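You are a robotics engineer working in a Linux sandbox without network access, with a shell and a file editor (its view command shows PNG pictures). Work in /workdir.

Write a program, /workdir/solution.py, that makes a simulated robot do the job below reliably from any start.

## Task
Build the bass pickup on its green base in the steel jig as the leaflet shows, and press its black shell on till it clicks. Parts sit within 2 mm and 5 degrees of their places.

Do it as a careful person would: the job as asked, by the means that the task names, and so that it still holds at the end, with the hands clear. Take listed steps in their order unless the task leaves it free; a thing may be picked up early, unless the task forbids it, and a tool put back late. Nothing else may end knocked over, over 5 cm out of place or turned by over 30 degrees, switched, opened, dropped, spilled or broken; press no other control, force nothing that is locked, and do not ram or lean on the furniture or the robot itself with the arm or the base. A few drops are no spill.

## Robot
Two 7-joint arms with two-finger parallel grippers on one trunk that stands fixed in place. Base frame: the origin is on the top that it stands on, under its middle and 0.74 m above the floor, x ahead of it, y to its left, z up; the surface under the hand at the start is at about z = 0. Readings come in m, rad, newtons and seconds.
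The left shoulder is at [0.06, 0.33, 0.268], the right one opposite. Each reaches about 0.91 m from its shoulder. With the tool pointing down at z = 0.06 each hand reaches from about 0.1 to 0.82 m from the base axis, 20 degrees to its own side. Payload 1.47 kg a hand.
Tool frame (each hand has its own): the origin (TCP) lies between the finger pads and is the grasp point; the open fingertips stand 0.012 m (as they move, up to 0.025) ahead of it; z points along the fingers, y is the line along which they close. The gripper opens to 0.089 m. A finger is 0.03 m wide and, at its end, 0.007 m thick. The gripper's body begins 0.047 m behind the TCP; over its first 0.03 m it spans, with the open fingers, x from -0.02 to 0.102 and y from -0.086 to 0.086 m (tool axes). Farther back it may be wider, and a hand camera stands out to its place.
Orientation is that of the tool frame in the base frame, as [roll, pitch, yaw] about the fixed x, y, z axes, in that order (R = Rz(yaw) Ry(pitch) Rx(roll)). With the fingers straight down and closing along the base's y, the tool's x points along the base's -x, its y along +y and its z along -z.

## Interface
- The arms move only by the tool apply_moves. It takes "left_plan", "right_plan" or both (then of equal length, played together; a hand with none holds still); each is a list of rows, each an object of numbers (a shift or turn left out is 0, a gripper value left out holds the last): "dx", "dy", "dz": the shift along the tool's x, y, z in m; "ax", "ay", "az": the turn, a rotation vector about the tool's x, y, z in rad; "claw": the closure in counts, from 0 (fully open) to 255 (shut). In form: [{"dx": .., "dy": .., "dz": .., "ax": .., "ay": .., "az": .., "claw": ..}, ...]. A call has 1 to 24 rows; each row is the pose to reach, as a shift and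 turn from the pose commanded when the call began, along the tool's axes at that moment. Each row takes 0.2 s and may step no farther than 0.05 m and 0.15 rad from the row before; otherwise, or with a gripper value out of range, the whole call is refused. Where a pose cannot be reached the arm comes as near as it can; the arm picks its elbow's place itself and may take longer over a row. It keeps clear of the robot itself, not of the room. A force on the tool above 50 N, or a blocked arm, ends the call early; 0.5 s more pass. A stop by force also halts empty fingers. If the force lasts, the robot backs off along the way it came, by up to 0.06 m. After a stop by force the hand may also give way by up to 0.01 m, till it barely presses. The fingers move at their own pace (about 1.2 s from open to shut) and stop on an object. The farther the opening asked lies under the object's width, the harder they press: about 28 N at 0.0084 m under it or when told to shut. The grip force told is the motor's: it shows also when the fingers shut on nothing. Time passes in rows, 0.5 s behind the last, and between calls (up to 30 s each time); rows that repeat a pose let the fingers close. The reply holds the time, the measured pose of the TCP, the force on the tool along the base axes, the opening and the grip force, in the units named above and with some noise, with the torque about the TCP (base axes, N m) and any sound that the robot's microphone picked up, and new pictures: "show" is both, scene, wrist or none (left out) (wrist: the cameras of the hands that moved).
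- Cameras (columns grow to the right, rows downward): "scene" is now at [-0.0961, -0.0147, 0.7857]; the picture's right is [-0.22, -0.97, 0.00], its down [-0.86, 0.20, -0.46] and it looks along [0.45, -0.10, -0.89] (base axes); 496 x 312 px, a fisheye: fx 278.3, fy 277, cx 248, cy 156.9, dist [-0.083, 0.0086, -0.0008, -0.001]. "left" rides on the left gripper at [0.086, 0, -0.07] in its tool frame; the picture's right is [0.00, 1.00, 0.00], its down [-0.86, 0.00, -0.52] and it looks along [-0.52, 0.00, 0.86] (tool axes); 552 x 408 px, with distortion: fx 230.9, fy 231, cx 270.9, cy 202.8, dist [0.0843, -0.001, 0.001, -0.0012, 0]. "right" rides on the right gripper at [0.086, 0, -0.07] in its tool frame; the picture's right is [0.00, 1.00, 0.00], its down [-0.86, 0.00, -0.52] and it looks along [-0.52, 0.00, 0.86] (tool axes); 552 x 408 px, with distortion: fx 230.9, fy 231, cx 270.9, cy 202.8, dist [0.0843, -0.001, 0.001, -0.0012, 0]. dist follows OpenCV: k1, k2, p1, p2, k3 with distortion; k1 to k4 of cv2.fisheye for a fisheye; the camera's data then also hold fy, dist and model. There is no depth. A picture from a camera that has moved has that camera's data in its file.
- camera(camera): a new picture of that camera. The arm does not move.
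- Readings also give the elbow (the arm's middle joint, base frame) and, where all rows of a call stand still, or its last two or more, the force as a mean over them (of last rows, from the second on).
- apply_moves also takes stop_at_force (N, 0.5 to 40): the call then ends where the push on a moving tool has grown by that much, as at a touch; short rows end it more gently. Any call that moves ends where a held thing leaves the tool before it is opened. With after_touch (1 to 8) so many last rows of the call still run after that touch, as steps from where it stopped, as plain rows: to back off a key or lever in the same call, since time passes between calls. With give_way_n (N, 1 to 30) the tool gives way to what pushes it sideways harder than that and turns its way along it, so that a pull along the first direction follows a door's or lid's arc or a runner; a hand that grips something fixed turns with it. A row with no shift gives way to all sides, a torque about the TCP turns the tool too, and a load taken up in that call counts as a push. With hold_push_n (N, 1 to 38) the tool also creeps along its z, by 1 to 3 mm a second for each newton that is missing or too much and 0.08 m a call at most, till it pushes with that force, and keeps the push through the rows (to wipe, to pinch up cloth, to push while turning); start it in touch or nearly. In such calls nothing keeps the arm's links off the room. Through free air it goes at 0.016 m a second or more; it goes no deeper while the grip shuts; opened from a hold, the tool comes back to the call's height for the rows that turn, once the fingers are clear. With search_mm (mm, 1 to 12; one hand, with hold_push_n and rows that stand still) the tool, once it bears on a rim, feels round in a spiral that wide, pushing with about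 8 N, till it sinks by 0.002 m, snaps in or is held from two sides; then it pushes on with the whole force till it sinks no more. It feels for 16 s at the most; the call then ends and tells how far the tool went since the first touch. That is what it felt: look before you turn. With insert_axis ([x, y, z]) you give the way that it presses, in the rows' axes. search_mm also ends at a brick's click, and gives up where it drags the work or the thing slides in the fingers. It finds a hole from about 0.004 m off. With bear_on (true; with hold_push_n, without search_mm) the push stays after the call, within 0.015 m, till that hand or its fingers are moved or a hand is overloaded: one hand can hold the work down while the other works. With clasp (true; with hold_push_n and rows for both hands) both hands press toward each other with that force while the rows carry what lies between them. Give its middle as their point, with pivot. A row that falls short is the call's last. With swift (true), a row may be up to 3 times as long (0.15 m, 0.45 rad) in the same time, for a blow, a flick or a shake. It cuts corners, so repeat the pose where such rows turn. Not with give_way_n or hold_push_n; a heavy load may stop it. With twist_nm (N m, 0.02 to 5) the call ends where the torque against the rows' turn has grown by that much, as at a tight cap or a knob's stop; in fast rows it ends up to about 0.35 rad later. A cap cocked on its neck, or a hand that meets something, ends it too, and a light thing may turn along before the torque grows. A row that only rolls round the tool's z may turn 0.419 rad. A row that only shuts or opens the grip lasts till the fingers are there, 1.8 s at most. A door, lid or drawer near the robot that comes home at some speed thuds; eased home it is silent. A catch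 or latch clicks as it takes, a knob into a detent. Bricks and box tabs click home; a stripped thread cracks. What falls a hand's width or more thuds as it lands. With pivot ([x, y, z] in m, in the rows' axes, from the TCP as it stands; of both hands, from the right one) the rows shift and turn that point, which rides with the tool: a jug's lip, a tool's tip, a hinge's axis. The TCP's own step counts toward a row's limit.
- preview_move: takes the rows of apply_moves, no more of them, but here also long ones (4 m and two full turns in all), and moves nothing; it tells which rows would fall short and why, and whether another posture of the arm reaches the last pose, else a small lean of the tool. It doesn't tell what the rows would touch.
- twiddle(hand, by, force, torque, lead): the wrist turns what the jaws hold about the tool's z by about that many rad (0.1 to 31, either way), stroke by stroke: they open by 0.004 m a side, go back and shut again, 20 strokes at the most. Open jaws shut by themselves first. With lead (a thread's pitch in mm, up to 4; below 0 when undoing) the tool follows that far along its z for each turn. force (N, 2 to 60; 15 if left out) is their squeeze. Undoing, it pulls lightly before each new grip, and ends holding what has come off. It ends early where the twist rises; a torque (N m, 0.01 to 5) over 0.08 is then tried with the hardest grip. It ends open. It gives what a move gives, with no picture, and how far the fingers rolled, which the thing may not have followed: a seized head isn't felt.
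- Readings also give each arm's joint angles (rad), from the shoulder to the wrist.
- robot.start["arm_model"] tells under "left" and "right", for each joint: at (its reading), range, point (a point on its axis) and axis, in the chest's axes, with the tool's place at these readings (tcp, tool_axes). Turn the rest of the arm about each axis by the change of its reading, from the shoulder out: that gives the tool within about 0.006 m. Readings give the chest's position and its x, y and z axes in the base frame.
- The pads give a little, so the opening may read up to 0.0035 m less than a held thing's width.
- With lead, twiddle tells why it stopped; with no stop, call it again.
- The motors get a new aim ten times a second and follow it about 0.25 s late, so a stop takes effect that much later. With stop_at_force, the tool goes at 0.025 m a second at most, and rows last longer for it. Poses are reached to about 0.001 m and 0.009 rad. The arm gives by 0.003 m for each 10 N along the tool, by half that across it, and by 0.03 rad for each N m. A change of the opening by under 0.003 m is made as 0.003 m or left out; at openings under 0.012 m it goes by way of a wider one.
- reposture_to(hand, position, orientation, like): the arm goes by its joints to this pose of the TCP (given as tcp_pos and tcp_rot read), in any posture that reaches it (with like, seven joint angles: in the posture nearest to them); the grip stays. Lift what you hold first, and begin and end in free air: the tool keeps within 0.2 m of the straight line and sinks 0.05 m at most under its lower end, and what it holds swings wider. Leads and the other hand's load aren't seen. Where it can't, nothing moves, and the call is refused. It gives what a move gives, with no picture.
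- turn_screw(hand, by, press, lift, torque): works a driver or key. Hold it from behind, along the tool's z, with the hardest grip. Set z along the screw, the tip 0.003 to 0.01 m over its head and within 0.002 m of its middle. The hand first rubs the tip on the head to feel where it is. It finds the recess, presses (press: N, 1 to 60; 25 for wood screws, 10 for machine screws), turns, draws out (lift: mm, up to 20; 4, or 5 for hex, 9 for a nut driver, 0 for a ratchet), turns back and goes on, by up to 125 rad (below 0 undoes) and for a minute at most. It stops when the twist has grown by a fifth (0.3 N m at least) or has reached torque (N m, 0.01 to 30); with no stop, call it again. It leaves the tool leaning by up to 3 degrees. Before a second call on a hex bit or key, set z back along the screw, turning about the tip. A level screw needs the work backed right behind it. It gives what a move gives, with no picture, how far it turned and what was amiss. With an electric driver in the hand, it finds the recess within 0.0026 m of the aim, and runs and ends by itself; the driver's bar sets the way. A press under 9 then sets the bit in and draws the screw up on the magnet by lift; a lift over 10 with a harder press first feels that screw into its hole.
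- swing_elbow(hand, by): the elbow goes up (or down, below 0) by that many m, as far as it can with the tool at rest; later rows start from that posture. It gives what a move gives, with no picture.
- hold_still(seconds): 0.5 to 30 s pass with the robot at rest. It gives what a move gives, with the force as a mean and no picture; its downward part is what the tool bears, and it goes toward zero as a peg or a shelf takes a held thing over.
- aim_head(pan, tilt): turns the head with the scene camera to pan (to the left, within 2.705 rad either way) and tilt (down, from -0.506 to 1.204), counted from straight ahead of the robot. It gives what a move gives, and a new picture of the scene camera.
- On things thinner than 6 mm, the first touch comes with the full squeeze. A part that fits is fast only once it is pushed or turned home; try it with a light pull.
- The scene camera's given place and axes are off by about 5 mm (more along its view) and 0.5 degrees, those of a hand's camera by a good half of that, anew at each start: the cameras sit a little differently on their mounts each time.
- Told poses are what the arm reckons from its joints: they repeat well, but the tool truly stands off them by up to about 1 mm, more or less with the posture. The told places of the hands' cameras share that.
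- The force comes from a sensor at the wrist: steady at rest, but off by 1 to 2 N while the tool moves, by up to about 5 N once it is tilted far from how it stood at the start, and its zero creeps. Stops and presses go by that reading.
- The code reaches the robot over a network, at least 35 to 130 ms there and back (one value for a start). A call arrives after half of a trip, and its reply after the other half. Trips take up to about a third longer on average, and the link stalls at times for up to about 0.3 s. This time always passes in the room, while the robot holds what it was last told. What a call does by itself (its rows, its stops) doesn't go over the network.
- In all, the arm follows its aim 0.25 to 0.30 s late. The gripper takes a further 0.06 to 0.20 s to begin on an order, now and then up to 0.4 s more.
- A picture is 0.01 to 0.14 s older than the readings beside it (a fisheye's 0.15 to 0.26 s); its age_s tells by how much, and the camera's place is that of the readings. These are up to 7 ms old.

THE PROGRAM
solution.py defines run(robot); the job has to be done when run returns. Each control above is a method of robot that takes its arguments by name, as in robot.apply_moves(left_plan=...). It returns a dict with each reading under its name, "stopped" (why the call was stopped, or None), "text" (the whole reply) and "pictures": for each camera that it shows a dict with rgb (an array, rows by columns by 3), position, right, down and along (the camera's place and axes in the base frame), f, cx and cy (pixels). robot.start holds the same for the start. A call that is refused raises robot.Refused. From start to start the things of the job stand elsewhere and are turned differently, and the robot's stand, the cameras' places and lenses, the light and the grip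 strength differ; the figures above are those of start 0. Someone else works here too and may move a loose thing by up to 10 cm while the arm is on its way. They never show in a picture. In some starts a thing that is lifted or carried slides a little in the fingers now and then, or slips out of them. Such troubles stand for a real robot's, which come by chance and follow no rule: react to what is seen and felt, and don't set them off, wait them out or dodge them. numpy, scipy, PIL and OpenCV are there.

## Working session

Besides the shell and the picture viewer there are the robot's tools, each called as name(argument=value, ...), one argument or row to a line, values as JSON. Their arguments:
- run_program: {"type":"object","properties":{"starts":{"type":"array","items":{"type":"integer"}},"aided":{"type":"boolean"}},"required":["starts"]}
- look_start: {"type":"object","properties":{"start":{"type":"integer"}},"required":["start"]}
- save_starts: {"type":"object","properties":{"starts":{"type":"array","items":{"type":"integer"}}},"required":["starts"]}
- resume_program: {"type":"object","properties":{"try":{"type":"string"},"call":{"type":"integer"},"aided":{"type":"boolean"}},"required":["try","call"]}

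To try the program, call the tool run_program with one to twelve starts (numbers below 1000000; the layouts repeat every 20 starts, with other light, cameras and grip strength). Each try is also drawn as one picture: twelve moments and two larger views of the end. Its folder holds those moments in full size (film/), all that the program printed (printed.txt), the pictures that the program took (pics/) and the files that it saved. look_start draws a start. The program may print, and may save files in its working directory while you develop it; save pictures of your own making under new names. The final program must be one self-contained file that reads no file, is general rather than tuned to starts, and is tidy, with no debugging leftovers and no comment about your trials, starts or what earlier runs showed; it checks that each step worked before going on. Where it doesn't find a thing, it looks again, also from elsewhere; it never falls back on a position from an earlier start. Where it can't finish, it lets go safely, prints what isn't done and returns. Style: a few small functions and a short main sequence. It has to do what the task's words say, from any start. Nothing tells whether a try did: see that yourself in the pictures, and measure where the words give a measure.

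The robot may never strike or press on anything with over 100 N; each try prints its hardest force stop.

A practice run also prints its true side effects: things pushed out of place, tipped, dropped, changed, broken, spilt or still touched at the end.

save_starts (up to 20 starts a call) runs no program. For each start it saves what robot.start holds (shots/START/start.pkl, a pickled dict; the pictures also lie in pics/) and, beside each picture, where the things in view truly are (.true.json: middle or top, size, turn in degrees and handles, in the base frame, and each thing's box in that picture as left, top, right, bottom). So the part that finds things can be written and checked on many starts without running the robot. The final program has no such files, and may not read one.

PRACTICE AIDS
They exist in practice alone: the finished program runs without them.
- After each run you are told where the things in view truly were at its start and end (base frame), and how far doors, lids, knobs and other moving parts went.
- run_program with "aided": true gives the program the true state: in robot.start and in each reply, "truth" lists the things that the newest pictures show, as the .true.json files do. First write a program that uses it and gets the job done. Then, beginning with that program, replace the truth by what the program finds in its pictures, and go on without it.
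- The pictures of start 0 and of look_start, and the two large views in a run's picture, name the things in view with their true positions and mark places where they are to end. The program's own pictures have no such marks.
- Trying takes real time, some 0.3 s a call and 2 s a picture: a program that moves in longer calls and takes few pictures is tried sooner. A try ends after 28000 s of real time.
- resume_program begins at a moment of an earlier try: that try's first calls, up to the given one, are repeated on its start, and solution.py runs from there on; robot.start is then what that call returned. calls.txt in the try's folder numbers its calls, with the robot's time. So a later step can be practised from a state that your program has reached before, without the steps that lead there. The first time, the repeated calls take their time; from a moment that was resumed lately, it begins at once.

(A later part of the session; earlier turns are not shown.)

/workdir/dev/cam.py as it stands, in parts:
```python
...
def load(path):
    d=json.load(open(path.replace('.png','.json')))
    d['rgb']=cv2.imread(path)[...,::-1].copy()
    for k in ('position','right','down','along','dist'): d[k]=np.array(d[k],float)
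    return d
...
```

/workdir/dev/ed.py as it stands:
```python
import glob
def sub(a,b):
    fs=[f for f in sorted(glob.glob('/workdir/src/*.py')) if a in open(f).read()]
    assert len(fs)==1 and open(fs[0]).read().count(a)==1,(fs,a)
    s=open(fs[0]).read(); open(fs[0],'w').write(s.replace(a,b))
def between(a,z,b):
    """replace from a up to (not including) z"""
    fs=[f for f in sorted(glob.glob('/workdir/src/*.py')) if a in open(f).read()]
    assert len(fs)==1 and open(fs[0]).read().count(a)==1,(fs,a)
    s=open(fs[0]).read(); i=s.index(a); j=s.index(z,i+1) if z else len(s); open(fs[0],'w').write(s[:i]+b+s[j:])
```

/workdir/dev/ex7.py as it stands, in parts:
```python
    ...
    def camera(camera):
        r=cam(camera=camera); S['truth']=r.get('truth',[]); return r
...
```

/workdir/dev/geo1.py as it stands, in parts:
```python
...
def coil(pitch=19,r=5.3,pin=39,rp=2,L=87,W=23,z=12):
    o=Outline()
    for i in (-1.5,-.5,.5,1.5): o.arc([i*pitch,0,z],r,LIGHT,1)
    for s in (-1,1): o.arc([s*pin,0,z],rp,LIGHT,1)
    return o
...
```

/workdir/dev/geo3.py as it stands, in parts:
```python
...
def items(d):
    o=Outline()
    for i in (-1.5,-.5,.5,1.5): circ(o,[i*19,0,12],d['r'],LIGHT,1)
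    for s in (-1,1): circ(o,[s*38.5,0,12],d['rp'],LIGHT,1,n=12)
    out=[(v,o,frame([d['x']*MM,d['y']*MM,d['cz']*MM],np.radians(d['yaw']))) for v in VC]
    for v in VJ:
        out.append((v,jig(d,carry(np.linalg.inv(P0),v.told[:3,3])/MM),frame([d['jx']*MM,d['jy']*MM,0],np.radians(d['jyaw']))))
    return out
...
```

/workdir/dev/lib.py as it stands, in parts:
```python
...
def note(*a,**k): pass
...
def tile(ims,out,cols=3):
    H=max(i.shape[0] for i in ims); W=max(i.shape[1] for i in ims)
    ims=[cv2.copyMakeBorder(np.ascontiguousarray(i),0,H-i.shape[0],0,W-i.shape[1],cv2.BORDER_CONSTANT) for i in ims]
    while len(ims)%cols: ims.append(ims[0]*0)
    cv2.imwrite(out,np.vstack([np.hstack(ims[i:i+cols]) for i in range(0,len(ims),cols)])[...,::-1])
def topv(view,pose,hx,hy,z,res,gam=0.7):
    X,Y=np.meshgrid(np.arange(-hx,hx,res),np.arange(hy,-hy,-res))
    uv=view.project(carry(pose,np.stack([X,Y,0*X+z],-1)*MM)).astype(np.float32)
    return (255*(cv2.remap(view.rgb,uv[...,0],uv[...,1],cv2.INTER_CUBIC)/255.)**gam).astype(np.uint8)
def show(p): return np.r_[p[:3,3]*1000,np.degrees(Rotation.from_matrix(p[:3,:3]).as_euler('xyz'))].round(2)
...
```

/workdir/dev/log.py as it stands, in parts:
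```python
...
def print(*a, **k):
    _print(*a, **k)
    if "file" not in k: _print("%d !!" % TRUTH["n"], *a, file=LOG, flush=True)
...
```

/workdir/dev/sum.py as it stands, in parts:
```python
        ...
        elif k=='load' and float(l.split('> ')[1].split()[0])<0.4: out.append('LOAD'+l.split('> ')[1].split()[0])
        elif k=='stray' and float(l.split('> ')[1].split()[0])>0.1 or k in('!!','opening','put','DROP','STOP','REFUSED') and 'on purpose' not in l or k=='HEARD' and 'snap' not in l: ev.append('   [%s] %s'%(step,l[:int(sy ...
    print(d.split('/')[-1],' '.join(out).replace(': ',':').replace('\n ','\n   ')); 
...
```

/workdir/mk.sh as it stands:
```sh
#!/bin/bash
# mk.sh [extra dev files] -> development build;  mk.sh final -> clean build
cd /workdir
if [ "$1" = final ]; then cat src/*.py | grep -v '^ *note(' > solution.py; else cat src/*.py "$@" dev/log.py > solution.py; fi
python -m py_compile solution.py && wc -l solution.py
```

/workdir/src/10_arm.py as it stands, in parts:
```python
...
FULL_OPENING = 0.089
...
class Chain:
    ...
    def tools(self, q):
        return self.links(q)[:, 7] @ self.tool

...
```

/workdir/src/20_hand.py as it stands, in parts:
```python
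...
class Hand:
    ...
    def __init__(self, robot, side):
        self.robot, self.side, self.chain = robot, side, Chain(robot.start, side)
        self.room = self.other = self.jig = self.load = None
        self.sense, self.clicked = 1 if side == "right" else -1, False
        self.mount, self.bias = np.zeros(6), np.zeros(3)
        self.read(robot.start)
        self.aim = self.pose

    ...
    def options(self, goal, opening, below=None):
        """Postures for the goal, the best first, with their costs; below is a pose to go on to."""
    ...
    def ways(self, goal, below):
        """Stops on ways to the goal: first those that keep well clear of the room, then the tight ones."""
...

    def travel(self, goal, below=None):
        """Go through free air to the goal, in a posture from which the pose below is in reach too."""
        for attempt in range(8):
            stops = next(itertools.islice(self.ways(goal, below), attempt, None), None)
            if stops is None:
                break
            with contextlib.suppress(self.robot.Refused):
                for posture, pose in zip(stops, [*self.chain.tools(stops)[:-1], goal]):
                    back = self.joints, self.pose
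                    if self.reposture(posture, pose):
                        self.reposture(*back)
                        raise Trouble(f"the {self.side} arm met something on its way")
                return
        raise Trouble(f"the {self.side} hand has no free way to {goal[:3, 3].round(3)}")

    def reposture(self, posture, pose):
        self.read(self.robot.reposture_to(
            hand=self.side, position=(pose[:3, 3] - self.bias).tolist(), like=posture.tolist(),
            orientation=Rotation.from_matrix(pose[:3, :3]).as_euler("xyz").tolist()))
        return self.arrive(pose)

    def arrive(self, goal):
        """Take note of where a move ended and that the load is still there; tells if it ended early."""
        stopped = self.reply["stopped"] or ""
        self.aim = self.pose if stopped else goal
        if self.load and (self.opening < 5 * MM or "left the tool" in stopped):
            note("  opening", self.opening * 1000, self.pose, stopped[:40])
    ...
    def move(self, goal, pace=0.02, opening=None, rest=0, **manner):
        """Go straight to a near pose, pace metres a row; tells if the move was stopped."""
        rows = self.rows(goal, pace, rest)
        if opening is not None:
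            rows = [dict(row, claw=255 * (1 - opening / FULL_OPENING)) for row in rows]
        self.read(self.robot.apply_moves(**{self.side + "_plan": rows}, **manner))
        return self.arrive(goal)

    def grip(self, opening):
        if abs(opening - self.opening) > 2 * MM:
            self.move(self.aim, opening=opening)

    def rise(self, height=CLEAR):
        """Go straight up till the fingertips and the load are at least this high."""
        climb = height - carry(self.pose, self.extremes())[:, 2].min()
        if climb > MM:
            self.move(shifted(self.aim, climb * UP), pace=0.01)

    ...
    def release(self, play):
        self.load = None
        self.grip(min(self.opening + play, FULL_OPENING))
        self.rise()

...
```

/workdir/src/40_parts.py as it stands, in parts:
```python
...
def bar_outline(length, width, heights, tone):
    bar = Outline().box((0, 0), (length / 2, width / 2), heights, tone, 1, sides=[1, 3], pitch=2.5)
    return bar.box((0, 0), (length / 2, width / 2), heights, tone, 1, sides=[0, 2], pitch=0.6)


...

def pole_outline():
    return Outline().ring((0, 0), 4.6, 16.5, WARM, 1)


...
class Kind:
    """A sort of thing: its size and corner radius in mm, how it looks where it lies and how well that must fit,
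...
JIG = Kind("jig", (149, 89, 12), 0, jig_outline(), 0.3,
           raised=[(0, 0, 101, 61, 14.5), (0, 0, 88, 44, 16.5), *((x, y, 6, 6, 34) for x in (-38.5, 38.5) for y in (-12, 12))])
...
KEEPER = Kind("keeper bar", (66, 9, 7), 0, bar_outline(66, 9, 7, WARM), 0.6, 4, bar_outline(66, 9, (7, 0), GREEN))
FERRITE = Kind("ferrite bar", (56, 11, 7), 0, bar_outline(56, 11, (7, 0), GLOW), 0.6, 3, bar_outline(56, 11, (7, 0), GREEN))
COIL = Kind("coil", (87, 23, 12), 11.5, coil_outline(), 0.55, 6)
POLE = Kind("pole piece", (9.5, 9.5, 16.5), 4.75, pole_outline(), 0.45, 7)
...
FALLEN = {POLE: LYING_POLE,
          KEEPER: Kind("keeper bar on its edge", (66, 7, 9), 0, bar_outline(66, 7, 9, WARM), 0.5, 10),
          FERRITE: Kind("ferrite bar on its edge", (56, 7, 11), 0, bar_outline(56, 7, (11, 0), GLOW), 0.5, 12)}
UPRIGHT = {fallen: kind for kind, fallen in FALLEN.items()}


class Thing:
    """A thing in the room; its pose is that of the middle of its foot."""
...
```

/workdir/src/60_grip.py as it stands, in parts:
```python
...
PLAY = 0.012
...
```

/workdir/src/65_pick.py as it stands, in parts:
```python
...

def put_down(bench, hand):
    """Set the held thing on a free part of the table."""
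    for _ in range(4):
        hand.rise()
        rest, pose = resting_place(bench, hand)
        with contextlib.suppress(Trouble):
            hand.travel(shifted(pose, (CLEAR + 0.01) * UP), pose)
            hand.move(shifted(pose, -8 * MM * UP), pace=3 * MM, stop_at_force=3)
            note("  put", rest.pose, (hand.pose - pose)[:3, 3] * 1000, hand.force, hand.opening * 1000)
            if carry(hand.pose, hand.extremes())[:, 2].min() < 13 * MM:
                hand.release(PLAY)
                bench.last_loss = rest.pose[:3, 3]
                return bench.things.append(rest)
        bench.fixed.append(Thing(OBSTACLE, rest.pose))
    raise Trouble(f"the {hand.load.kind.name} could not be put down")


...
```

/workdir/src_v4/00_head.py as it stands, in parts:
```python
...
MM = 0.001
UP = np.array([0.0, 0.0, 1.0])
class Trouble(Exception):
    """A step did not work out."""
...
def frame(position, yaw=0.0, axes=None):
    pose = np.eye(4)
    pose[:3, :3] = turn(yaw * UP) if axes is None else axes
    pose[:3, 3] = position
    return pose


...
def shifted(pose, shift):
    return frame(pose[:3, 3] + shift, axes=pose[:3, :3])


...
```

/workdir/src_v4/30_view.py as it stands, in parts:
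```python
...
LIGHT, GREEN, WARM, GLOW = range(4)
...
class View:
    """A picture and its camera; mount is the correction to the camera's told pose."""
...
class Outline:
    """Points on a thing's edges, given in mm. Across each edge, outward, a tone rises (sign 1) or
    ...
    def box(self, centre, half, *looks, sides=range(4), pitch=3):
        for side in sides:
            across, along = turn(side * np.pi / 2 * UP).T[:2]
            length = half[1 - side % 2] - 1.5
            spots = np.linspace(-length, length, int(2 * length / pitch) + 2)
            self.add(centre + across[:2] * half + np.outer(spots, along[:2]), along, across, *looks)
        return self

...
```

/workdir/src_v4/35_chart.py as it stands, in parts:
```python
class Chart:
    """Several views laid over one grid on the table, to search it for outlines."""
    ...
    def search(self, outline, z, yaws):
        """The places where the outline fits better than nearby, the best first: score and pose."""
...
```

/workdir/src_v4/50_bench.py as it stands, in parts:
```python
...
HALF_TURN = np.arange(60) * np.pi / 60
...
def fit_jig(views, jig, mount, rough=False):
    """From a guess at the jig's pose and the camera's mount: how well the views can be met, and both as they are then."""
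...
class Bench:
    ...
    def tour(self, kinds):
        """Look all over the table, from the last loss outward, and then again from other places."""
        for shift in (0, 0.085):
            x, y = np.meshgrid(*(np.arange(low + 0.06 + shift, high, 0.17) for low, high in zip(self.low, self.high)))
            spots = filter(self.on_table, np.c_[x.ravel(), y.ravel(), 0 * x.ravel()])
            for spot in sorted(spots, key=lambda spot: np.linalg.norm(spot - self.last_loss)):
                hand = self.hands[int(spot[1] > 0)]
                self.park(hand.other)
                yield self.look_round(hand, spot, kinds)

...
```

View /workdir/tmp/b.png

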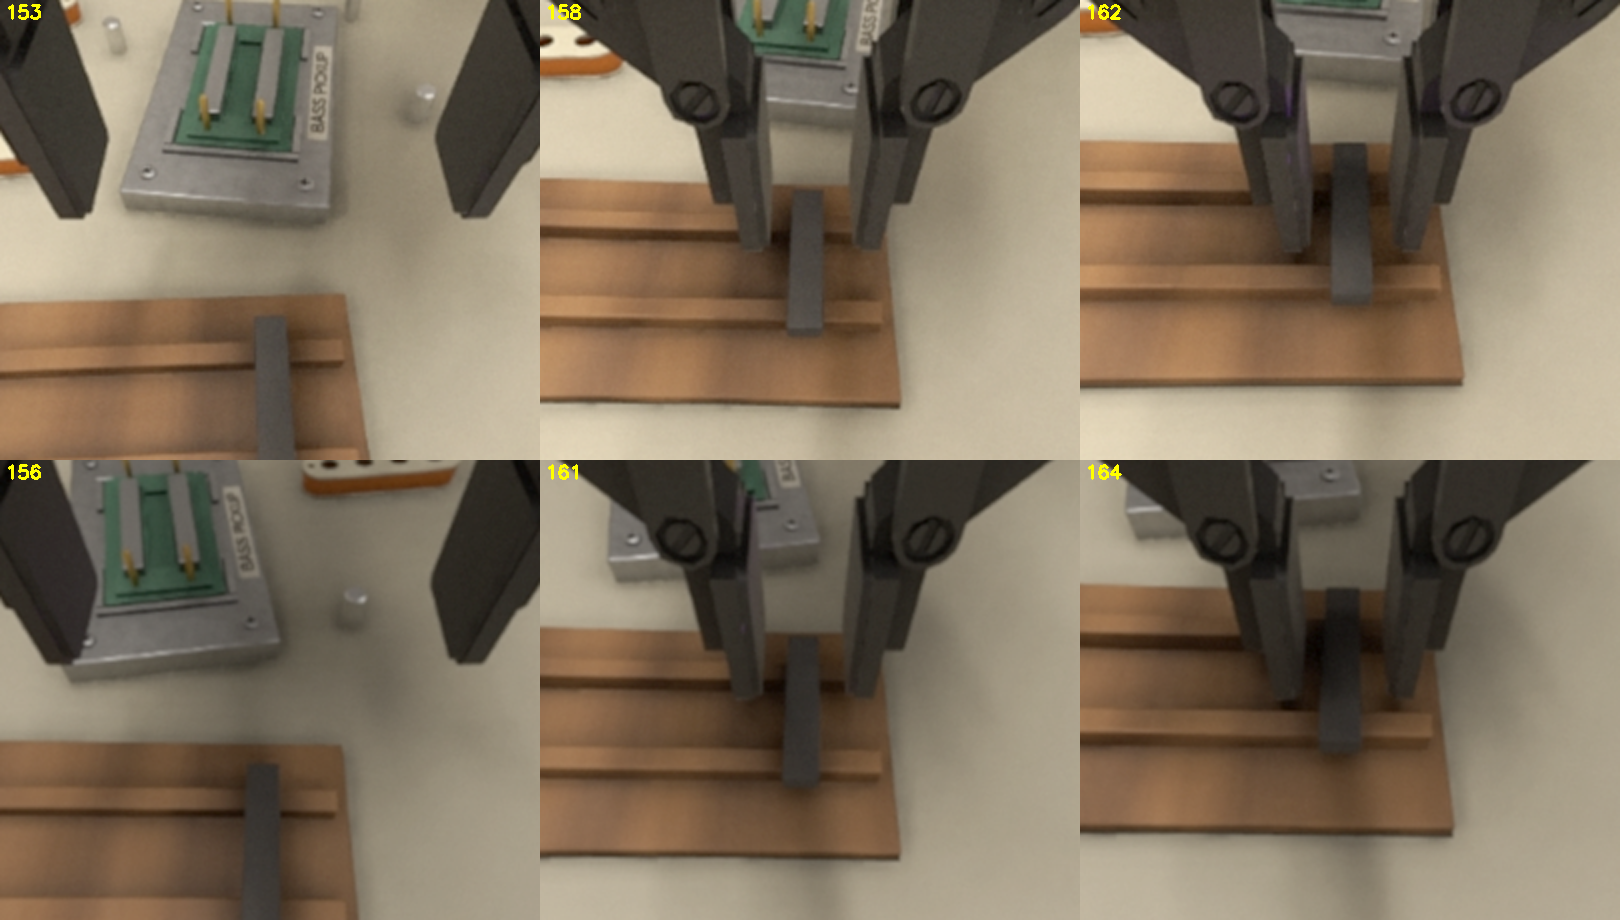

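View /workdir/tmp/c.png

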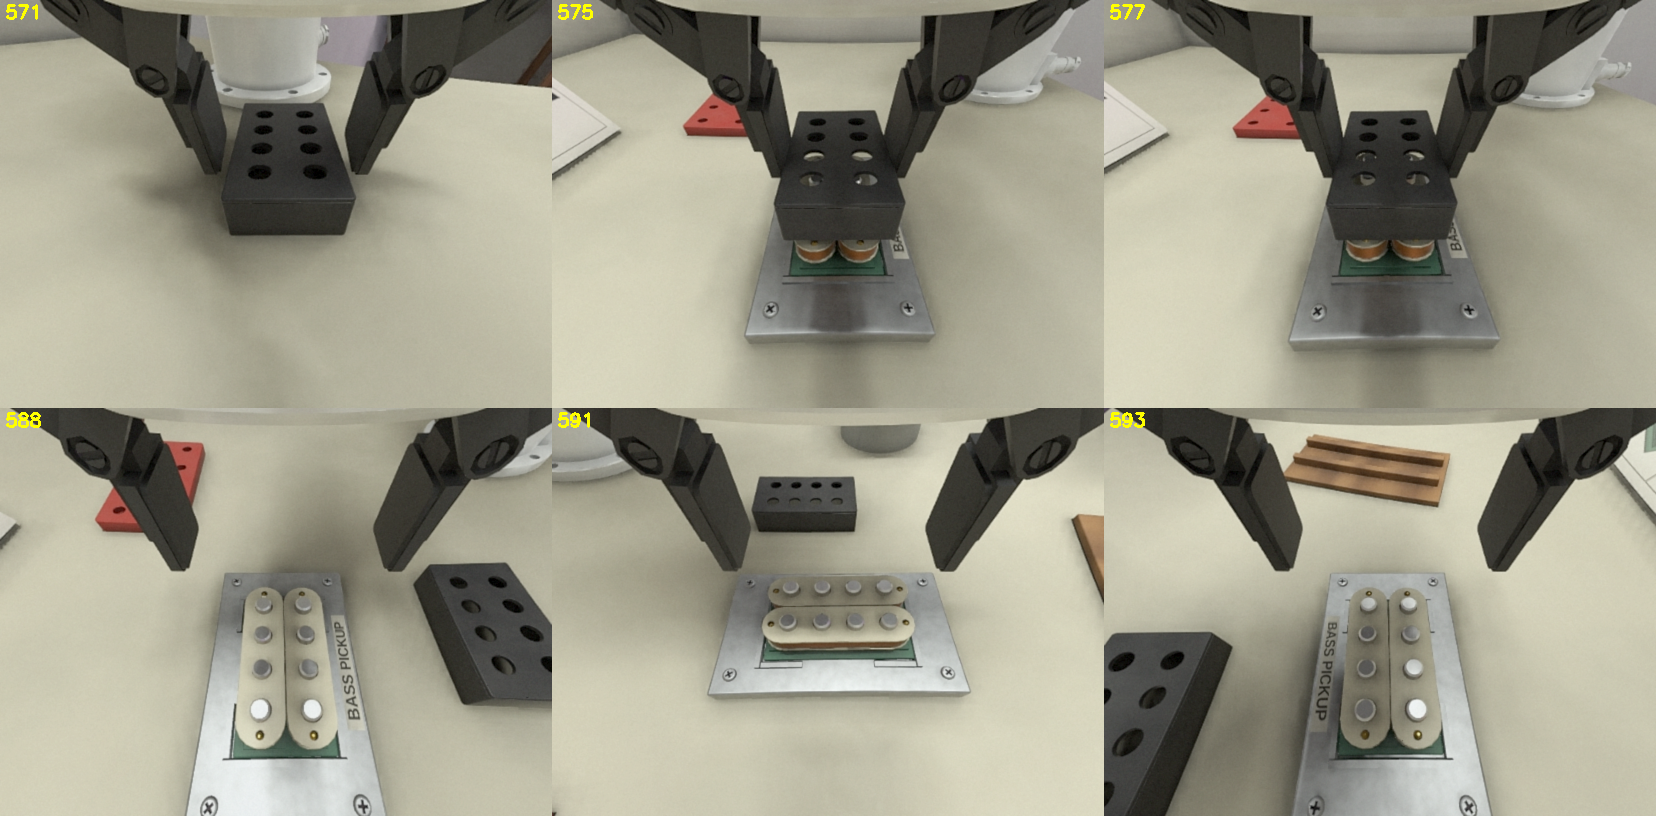

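```bash
cd /workdir/dev; cat cam.py | head -20; cat > clean.py <<'EOF'
from lib import *
def cleanpics(run):
    d=sorted(glob.glob('/workdir/runs/%s*'%run))[0]; out={}
    for f in glob.glob(d+'/pics/*.png'):
        n=int(f.split('/')[-1].split('_')[0])
        if n: p=json.load(open(f[:-3]+'json')); p['rgb']=cv2.imread(f)[...,::-1].copy(); p['cam']=f.split('_')[-1][:-4]; out[n]=p
    return dict(sorted(out.items()))
def calib(P,side,xy):
    views=[View(p,np.zeros(6),FULL_OPENING) for p in [p for p in P.values() if p['cam']==side][:4]]
    chart=Chart(views,np.array(xy)-.1,np.array(xy)+.1); g=chart.search(JIG.outline,0,-np.pi/2+np.radians([-3,0,3]))[0][1]
    return fit_jig(views,g,np.zeros(6),rough=True)
EOF
cat > t_edge.py <<'EOF'
from clean import *
P=cleanpics('034_start106'); print({k:v for k,v in P[225].items() if k!='rgb'}); met,jig,mount=calib(P,'right',(.291,-.01)); print(met,show(jig),mount)
V={n:View(p,mount,.089) for n,p in P.items() if p['cam']=='right'}
pose=frame([.19,-.089,0],np.radians(-129))
tile([topv(V[n],pose,55,25,22.5,0.12) for n in (218,225,254,262,264,266)],'/workdir/tmp/a.png',2)
EOF
python t_edge.py
```

```text
import numpy as np, cv2, json
def load(path):
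    d=json.load(open(path.replace('.png','.json')))
    d['rgb']=cv2.imread(path)[...,::-1].copy()
    for k in ('position','right','down','along','dist'): d[k]=np.array(d[k],float)
    return d
def proj(c,P):
    P=np.asarray(P,float)
    v=(P-c['position'])@np.array([c['right'],c['down'],c['along']]).T
    k=c['dist']
    if c['model']=='fisheye':
        r=np.hypot(v[...,0],v[...,1])+1e-12; t=np.arctan2(r,v[...,2]); t2=t*t
        s=t*(1+t2*(k[0]+t2*(k[1]+t2*(k[2]+t2*k[3]))))/r
        x,y=v[...,0]*s,v[...,1]*s
    else:
        z=np.maximum(v[...,2],1e-4)
        a,b=v[...,0]/z,v[...,1]/z; r2=a*a+b*b
        s=1+r2*(k[0]+r2*(k[1]+r2*k[4]))
        x=a*s+2*k[2]*a*b+k[3]*(r2+2*a*a); y=b*s+k[2]*(r2+2*b*b)+2*k[3]*a*b
        bad=(r2>3)|(v[...,2]<1e-3); x=np.where(bad,-9,x)
{'position': [0.1881, -0.1012, 0.2], 'right': [-1.0, 0.0008, 0.0001], 'down': [0.0008, 0.9812, 0.1928], 'along': [0.0001, 0.1928, -0.9812], 'f': 230.9, 'cx': 270.9, 'cy': 202.8, 'fy': 231.0, 'dist': [0.0843, -0.001, 0.001, -0.0012, 0], 'model': 'radial', 'age_s': 0.043, 'cam': 'right'}
0.7884178185695482 [291.    -8.48   0.    -0.22   0.04 -89.7 ] [ 0.002 -0.001  0.     0.001  0.003 -0.002]
```

View /workdir/tmp/a.png

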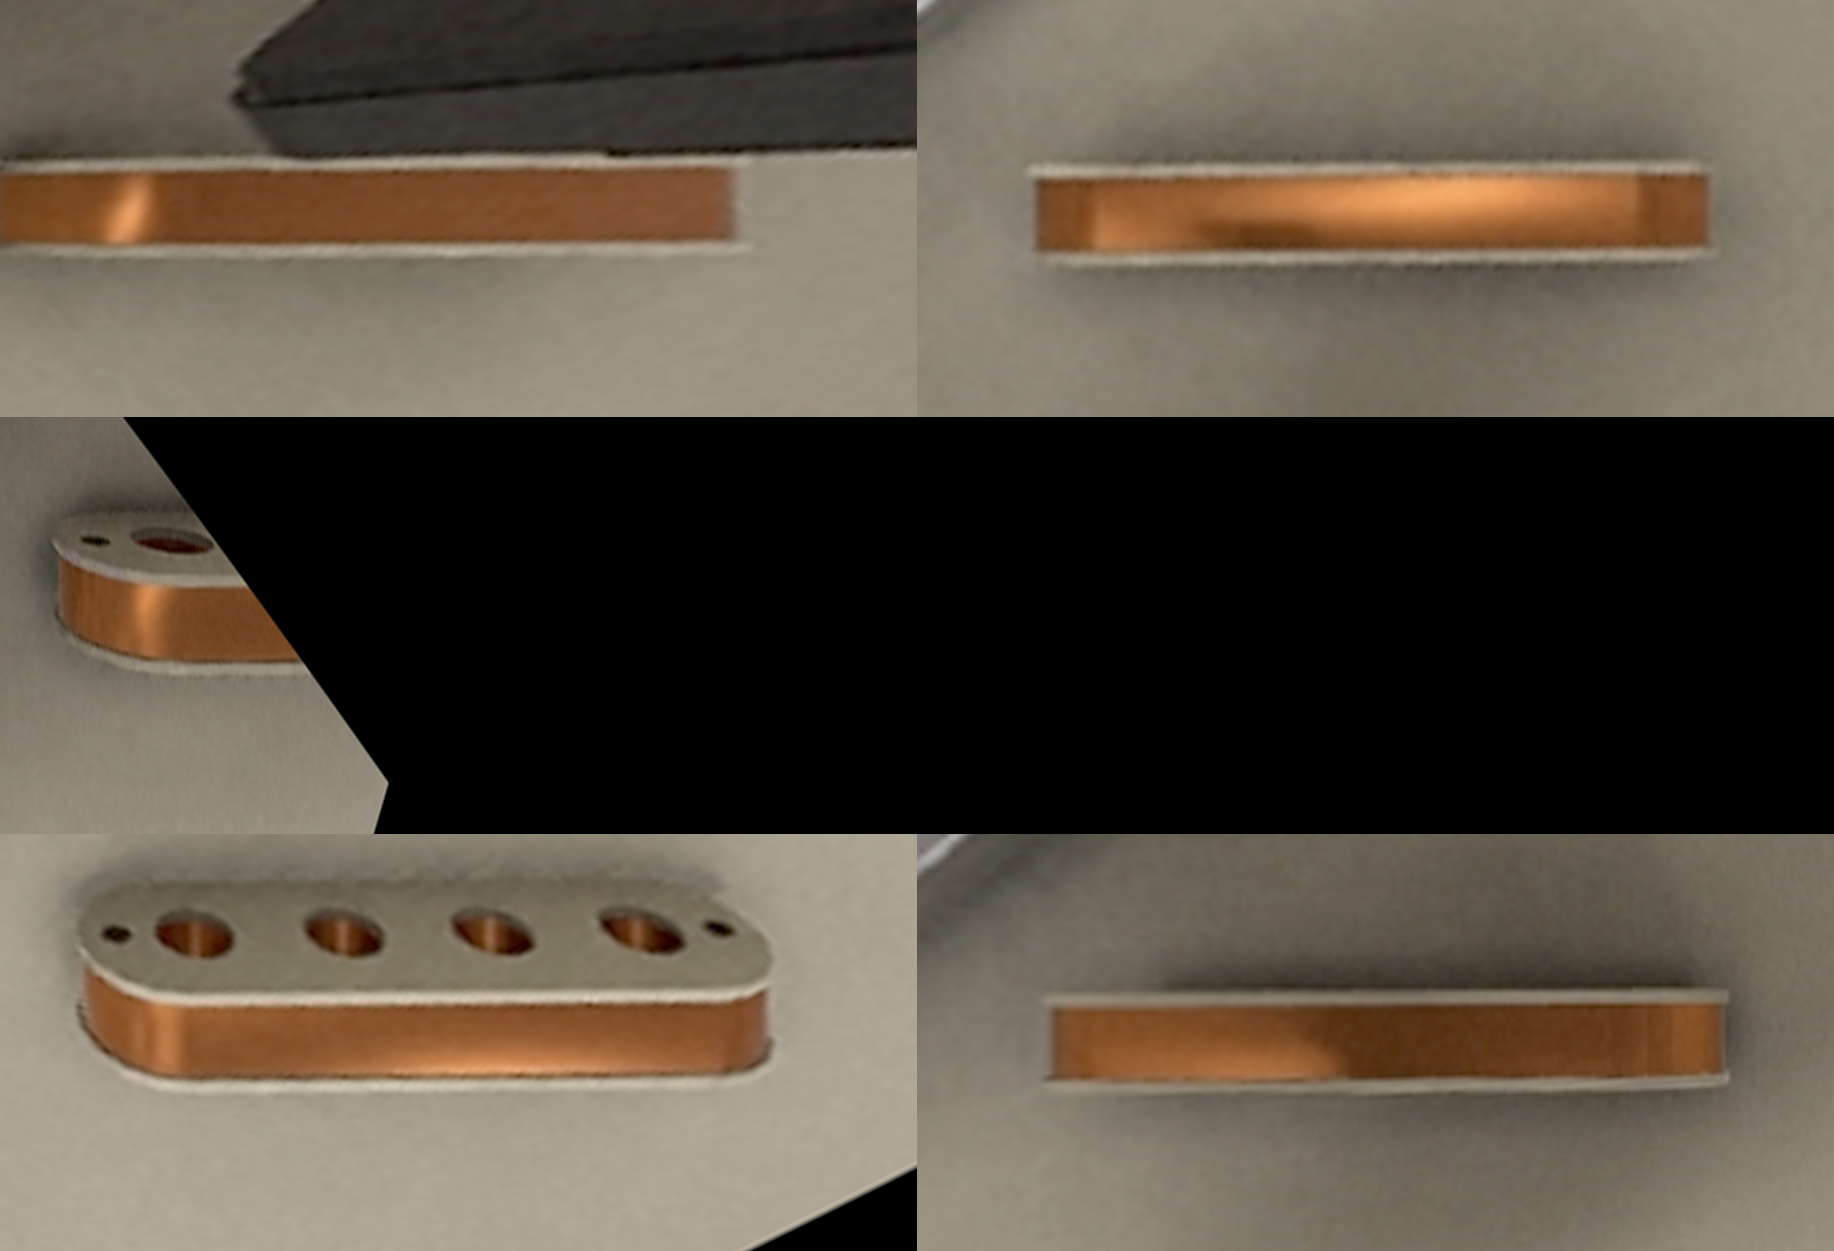

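```bash
cd /workdir/dev; cat > e3.py <<'EOF'
from ed import *
sub('''def pole_outline():''','''def winding_outline():
    """The copper between the flanges of a coil that stands on its edge."""
    winding = Outline().box((0, 0), (32, 4.55), 22.4, WARM, -1, sides=[1, 3])
    return winding.box((0, 0), (43, 4.55), 13, WARM, -1, sides=[0, 2], pitch=0.6)


def pole_outline():''')
sub('''bar_outline(56, 7, (11, 0), GLOW), 0.5, 12)}
UPRIGHT = {fallen: kind for kind, fallen in FALLEN.items()}
''','''bar_outline(56, 7, (11, 0), GLOW), 0.5, 12),
          COIL: Kind("coil on its edge", (87, 12, 23), 0, winding_outline(), 0.7, 8)}
UPRIGHT = {fallen: kind for kind, fallen in FALLEN.items()}
''')
EOF
python e3.py; cat > t_edge2.py <<'EOF'
from clean import *
K=FALLEN[COIL]
for run,xy in (('034_start106',(.291,-.01)),('034_start103',(.241,-.01)),('034_start109',(.291,-.06)),('034_start101',(.291,.09))):
    P=cleanpics(run); M={s:calib(P,s,xy)[2] for s in ('left','right')}; out=[]
    for n,p in P.items():
        if p['cam']=='scene' or p['position'][2]<0.18 or n>330: continue
        v=View(p,M[p['cam']],.089); c=v.camera[:2,3]; ch=Chart([v],c-.19,c+.19)
        h=[(s,q) for z in (0,.007) for s,q in ch.search(K.outline,z,HALF_TURN) if np.linalg.norm(q[:2,3]-c)<.16]
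        if h:
            s,q=max(h,key=lambda x:x[0])
            if s>.5: out.append('%d:%.2f%s'%(n,s,(q[:3,3]*1000).round().astype(int)))
    print(run,*out)
EOF
time python t_edge2.py
```

```text
034_start106 31:0.51[ 423 -275    0] 33:0.50[ 389 -179    0] 59:0.57[265 407   0] 62:0.69[425 364   7] 65:0.62[305 153   7] 225:0.96[191 -88   0] 262:0.57[ 433 -232    7] 264:0.91[196 -90   7] 268:0.96[190 -88   0] 273:0.95[190 -87   0] 284:0.50[271  -9   0] 293:0.89[190 -91   0] 297:0.96[191 -89   0] 311:0.56[547 125   0]
034_start103 28:0.54[ 342 -237    7] 32:0.57[350  18   0] 56:0.63[310  50   7] 58:0.71[194 174   0] 61:0.69[374 364   7] 65:0.63[328 150   7]
034_start109 27:0.53[ 392 -289    7] 31:0.52[ 390 -280    7] 56:0.61[193 196   0] 60:0.70[428 313   7] 62:0.55[551  87   0] 221:0.51[ 389 -289    0]
034_start101 28:0.54[ 390 -141    7] 32:0.55[448 -80   0] 55:0.57[286 231   0] 57:0.59[266 507   0] 61:0.68[423 466   0] 63:0.68[439 250   7] 285:0.58[396 -81   7]
real	0m23.525s
user	0m22.938s
sys	0m0.408s
```

```bash
cd /workdir/dev; cat > e4.py <<'EOF'
from ed import *
sub('''winding_outline(), 0.7, 8)}
UPRIGHT = {fallen: kind for kind, fallen in FALLEN.items()}
''','''winding_outline(), 0.8, 8)}
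UPRIGHT = {FALLEN[kind]: kind for kind in (POLE, KEEPER, FERRITE)}  # what the hand can turn upright; a coil is too long
''')
sub('''def put_down(bench, hand):''','''def topple(hand, coil):
    """Let go of a coil that stands on its edge and tip it over with one finger; gives it as it lies then."""
    side = coil.pose[:3, 1]
    hand.load = None
    hand.grip(0.032)
    hand.rise(0.019)
    hand.move(shifted(hand.aim, 0.028 * side + 2 * MM * UP), pace=3 * MM, stop_at_force=4)
    return Thing(COIL, shifted(coil.pose, 0.018 * side))


def put_down(bench, hand):''')
sub('''                hand.release(PLAY)
                bench.last_loss = rest.pose[:3, 3]
''','''                if rest.kind is FALLEN[COIL]:
                    rest = topple(hand, rest)
                hand.release(PLAY)
                bench.last_loss = rest.pose[:3, 3]
''')
between('''    def travel(self, goal, below=None):''','''    def reposture(self''','''    def travel(self, goal, below=None):
        """Go through free air to the goal, in a posture from which the pose below is in reach too.
        Where there is no way on, an empty hand first goes back the way it came."""
        refusals = 0
        while refusals < 8 and len(self.options(goal, self.opening, below)[0]):
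            stops = next(itertools.islice(self.ways(goal, below), refusals, None), None)
            try:
                if stops is not None:
                    return self.follow(stops, goal)
                if self.load or refusals or not self.trail:
                    break
                note("  RETRACE", self.side, self.pose, goal)
                self.reposture(*self.trail.pop())
            except self.robot.Refused:
                refusals += 1
        raise Trouble(f"the {self.side} hand has no free way to {goal[:3, 3].round(3)}")

    def follow(self, stops, goal):
        for posture, pose in zip(stops, [*self.chain.tools(stops)[:-1], goal]):
            back = self.joints, self.pose
            if self.reposture(posture, pose):
                self.reposture(*back)
                raise Trouble(f"the {self.side} arm met something on its way")
            self.trail.append(back)

''')
sub('''        self.mount, self.bias = np.zeros(6), np.zeros(3)
''','''        self.mount, self.bias, self.trail = np.zeros(6), np.zeros(3), collections.deque(maxlen=8)
''')
sub('np.arange(low + 0.06 + shift, high, 0.17)','np.arange(low + 0.09 + shift, high, 0.17)')
EOF
python e4.py; cd ..; ./mk.sh; sed -i "s/'DROP','STOP'/'DROP','RETRACE','STOP'/" dev/sum.py
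```

```text
1590 solution.py
```

run_program(
  starts=[106,107,111,109],
  aided=true,
)

```text
start 106: the program ran to its end; ended at 971 s after 563 calls; force stops 0; side effects: none; picture: runs/035_start106/film.png
truly, at the start (base frame, m): ferrite bar middle [0.309, 0.161, 0.018], turned -78.0 degrees; keeper bar middle [0.363, 0.173, 0.018], turned -78.0 degrees; keeper bar middle [0.417, 0.184, 0.018], turned -78.0 degrees; pickup coil middle [0.279, -0.215, 0.006], turned 77.0 degrees; pickup coil middle [0.189, -0.084, 0.006], turned -122.0 degrees; pole piece middle [0.305, -0.316, 0.008], turned -75.0 degrees; pole piece middle [0.357, -0.117, 0.008], turned -50.0 degrees; pole piece middle [0.364, -0.027, 0.008], turned 24.0 degrees; pole piece middle [0.467, -0.331, 0.008], turned -110.0 degrees; pickup shell middle [0.421, -0.006, 0.011], turned 103.0 degrees; leaflet middle [0.599, -0.053, 0.133], turned -96.0 degrees; pickup base middle [0.291, -0.01, 0.023], turned -90.0 degrees; ribbed board middle [0.363, 0.173, 0.007], turned -78.0 degrees; pole stand middle [0.416, -0.21, 0.006], turned -90.0 degrees
truly, at the end (base frame, m): ferrite bar middle [0.292, -0.009, 0.018], turned 90.0 degrees; keeper bar middle [0.304, -0.009, 0.018], turned 90.0 degrees; keeper bar middle [0.28, -0.009, 0.018], turned 90.0 degrees; pickup coil middle [0.303, -0.009, 0.028], turned -90.0 degrees; pickup coil middle [0.28, -0.009, 0.028], turned -90.0 degrees; pole piece middle [0.28, 0.0, 0.03], turned 135.0 degrees; pole piece middle [0.303, 0.019, 0.03], turned 164.0 degrees; pole piece middle [0.28, -0.019, 0.03], turned 110.0 degrees; pole piece middle [0.279, 0.019, 0.03], turned 104.0 degrees; pickup shell middle [0.291, -0.009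, 0.026], turned -89.0 degrees; rusty plate middle [0.366, 0.8, 0.019], turned 0.0 degrees; pole stand middle [0.416, -0.21, 0.006], turned -90.0 degrees; scrap tray middle [0.366, 0.41, 0.014], turned -90.0 degrees; leaflet middle [0.599, -0.053, 0.133], turned -96.0 degrees
the pole piece is no longer under the hand
calls 563 pics 146 cpu 98

start 107: the program ran to its end; ended at 943 s after 588 calls; force stops 0; side effects: none; picture: runs/035_start107/film.png
truly, at the start (base frame, m): ferrite bar middle [0.262, 0.15, 0.018], turned -82.0 degrees; keeper bar middle [0.316, 0.158, 0.018], turned -82.0 degrees; keeper bar middle [0.371, 0.165, 0.018], turned -82.0 degrees; pickup coil middle [0.438, -0.078, 0.006], turned -7.0 degrees; pickup coil middle [0.413, 0.046, 0.006], turned 14.0 degrees; pole piece middle [0.482, -0.182, 0.008], turned -103.0 degrees; pole piece middle [0.484, 0.067, 0.008], turned 116.0 degrees; pole piece middle [0.238, -0.094, 0.008], turned 104.0 degrees; pole piece middle [0.367, -0.049, 0.008], turned -31.0 degrees; pole piece middle [0.322, -0.268, 0.008], turned -11.0 degrees; pickup shell middle [0.251, -0.174, 0.011], turned 42.0 degrees; leaflet middle [0.619, -0.031, 0.133], turned -88.0 degrees; ribbed board middle [0.316, 0.158, 0.007], turned -82.0 degrees; pole stand middle [0.416, -0.21, 0.006], turned -90.0 degrees; pickup base middle [0.291, -0.01, 0.023], turned -90.0 degrees; scrap tray middle [0.366, 0.41, 0.014], turned -90.0 degrees
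truly, at the end (base frame, m): pickup coil middle [0.28, -0.01, 0.028], turned -90.0 degrees; pickup coil middle [0.303, -0.01, 0.028], turned -90.0 degrees; pole piece middle [0.303, 0.018, 0.03], turned -47.0 degrees; pole piece middle [0.28, -0.02, 0.03], turned 166.0 degrees; pole piece middle [0.303, -0.039, 0.03], turned -158.0 degrees; pole piece middle [0.279, -0.039, 0.03], turned -44.0 degrees; pole piece middle [0.303, 0.0, 0.03], turned 149.0 degrees; pole piece middle [0.304, -0.02, 0.03], turned -13.0 degrees; pickup shell middle [0.291, -0.01, 0.026], turned 90.0 degrees; rusty plate middle [0.366, 0.8, 0.019], turned 0.0 degrees; pole stand middle [0.416, -0.21, 0.006], turned -90.0 degrees; scrap tray middle [0.366, 0.41, 0.014], turned -90.0 degrees
the fingers missed the ferrite bar
calls 588 pics 156 cpu 79

start 111: the program ran to its end; ended at 930 s after 550 calls; force stops 0; side effects: none; picture: runs/035_start111/film.png
truly, at the start (base frame, m): ferrite bar middle [0.268, 0.154, 0.018], turned -100.0 degrees; keeper bar middle [0.322, 0.145, 0.018], turned -100.0 degrees; keeper bar middle [0.376, 0.135, 0.018], turned -100.0 degrees; pickup coil middle [0.169, -0.055, 0.006], turned -4.0 degrees; pickup coil middle [0.288, -0.202, 0.006], turned -68.0 degrees; pole piece middle [0.357, -0.031, 0.008], turned 138.0 degrees; pole piece middle [0.314, -0.34, 0.008], turned -114.0 degrees; pole piece middle [0.471, -0.032, 0.008], turned -162.0 degrees; pole piece middle [0.308, -0.28, 0.008], turned -143.0 degrees; pole piece middle [0.354, -0.186, 0.008], turned -36.0 degrees; pickup shell middle [0.385, 0.292, 0.011], turned 175.0 degrees; pickup base middle [0.291, -0.01, 0.023], turned -90.0 degrees; ribbed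 board middle [0.322, 0.145, 0.007], turned -100.0 degrees; leaflet middle [0.616, -0.068, 0.133], turned -88.0 degrees; pole stand middle [0.416, -0.21, 0.006], turned -90.0 degrees
truly, at the end (base frame, m): pickup coil middle [0.303, -0.009, 0.028], turned 90.0 degrees; pickup coil middle [0.279, -0.009, 0.028], turned 90.0 degrees; pole piece middle [0.303, 0.0, 0.03], turned -129.0 degrees; pole piece middle [0.279, 0.0, 0.03], turned -178.0 degrees; pole piece middle [0.303, -0.019, 0.03], turned 138.0 degrees; pole piece middle [0.279, -0.019, 0.03], turned 75.0 degrees; pickup shell middle [0.291, -0.01, 0.026], turned 90.0 degrees; rusty plate middle [0.366, 0.8, 0.019], turned 0.0 degrees; pole stand middle [0.416, -0.21, 0.006], turned -90.0 degrees; scrap tray middle [0.366, 0.41, 0.014], turned -90.0 degrees; leaflet middle [0.616, -0.068, 0.133], turned -88.0 degrees
calls 549 pics 144 cpu 86

start 109: the program ran to its end; ended at 888 s after 542 calls; force stops 0; side effects: none; picture: runs/035_start109/film.png
truly, at the start (base frame, m): ferrite bar middle [0.219, 0.189, 0.018], turned -105.0 degrees; keeper bar middle [0.273, 0.175, 0.018], turned -105.0 degrees; keeper bar middle [0.326, 0.161, 0.018], turned -105.0 degrees; pickup coil middle [0.17, -0.053, 0.006], turned -24.0 degrees; pickup coil middle [0.418, -0.379, 0.006], turned -6.0 degrees; pole piece middle [0.403, 0.035, 0.008], turned -56.0 degrees; pole piece middle [0.297, -0.2, 0.008], turned -34.0 degrees; pole piece middle [0.427, -0.094, 0.008], turned 44.0 degrees; pole piece middle [0.415, -0.039, 0.008], turned -41.0 degrees; pole piece middle [0.537, -0.236, 0.008], turned 113.0 degrees; pole piece middle [0.337, -0.146, 0.008], turned 3.0 degrees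; pole piece middle [0.385, -0.019, 0.008], turned -136.0 degrees; pole piece middle [0.366, 0.022, 0.008], turned 77.0 degrees; pickup shell middle [0.172, -0.235, 0.011], turned 34.0 degrees; pole stand middle [0.416, -0.26, 0.006], turned -90.0 degrees; leaflet middle [0.618, 0.014, 0.133], turned -92.0 degrees
truly, at the end (base frame, m): keeper bar middle [0.28, -0.059, 0.018], turned 90.0 degrees; pickup coil middle [0.304, -0.06, 0.028], turned 91.0 degrees; pole piece middle [0.303, -0.031, 0.03], turned 66.0 degrees; pole piece middle [0.303, -0.05, 0.03], turned -47.0 degrees; pole piece middle [0.28, -0.088, 0.03], turned -15.0 degrees; pole piece middle [0.28, -0.05, 0.03], turned -15.0 degrees; pole piece middle [0.28, -0.031, 0.03], turned 75.0 degrees; pickup shell middle [0.292, -0.06, 0.026], turned 91.0 degrees; chrome plate middle [0.366, 0.56, 0.035], turned -90.0 degrees; rusty plate middle [0.366, 0.75, 0.019], turned 0.0 degrees; pole stand middle [0.416, -0.26, 0.006], turned -90.0 degrees; scrap tray middle [0.366, 0.36, 0.014], turned -90.0 degrees
calls 542 pics 139 cpu 77
```

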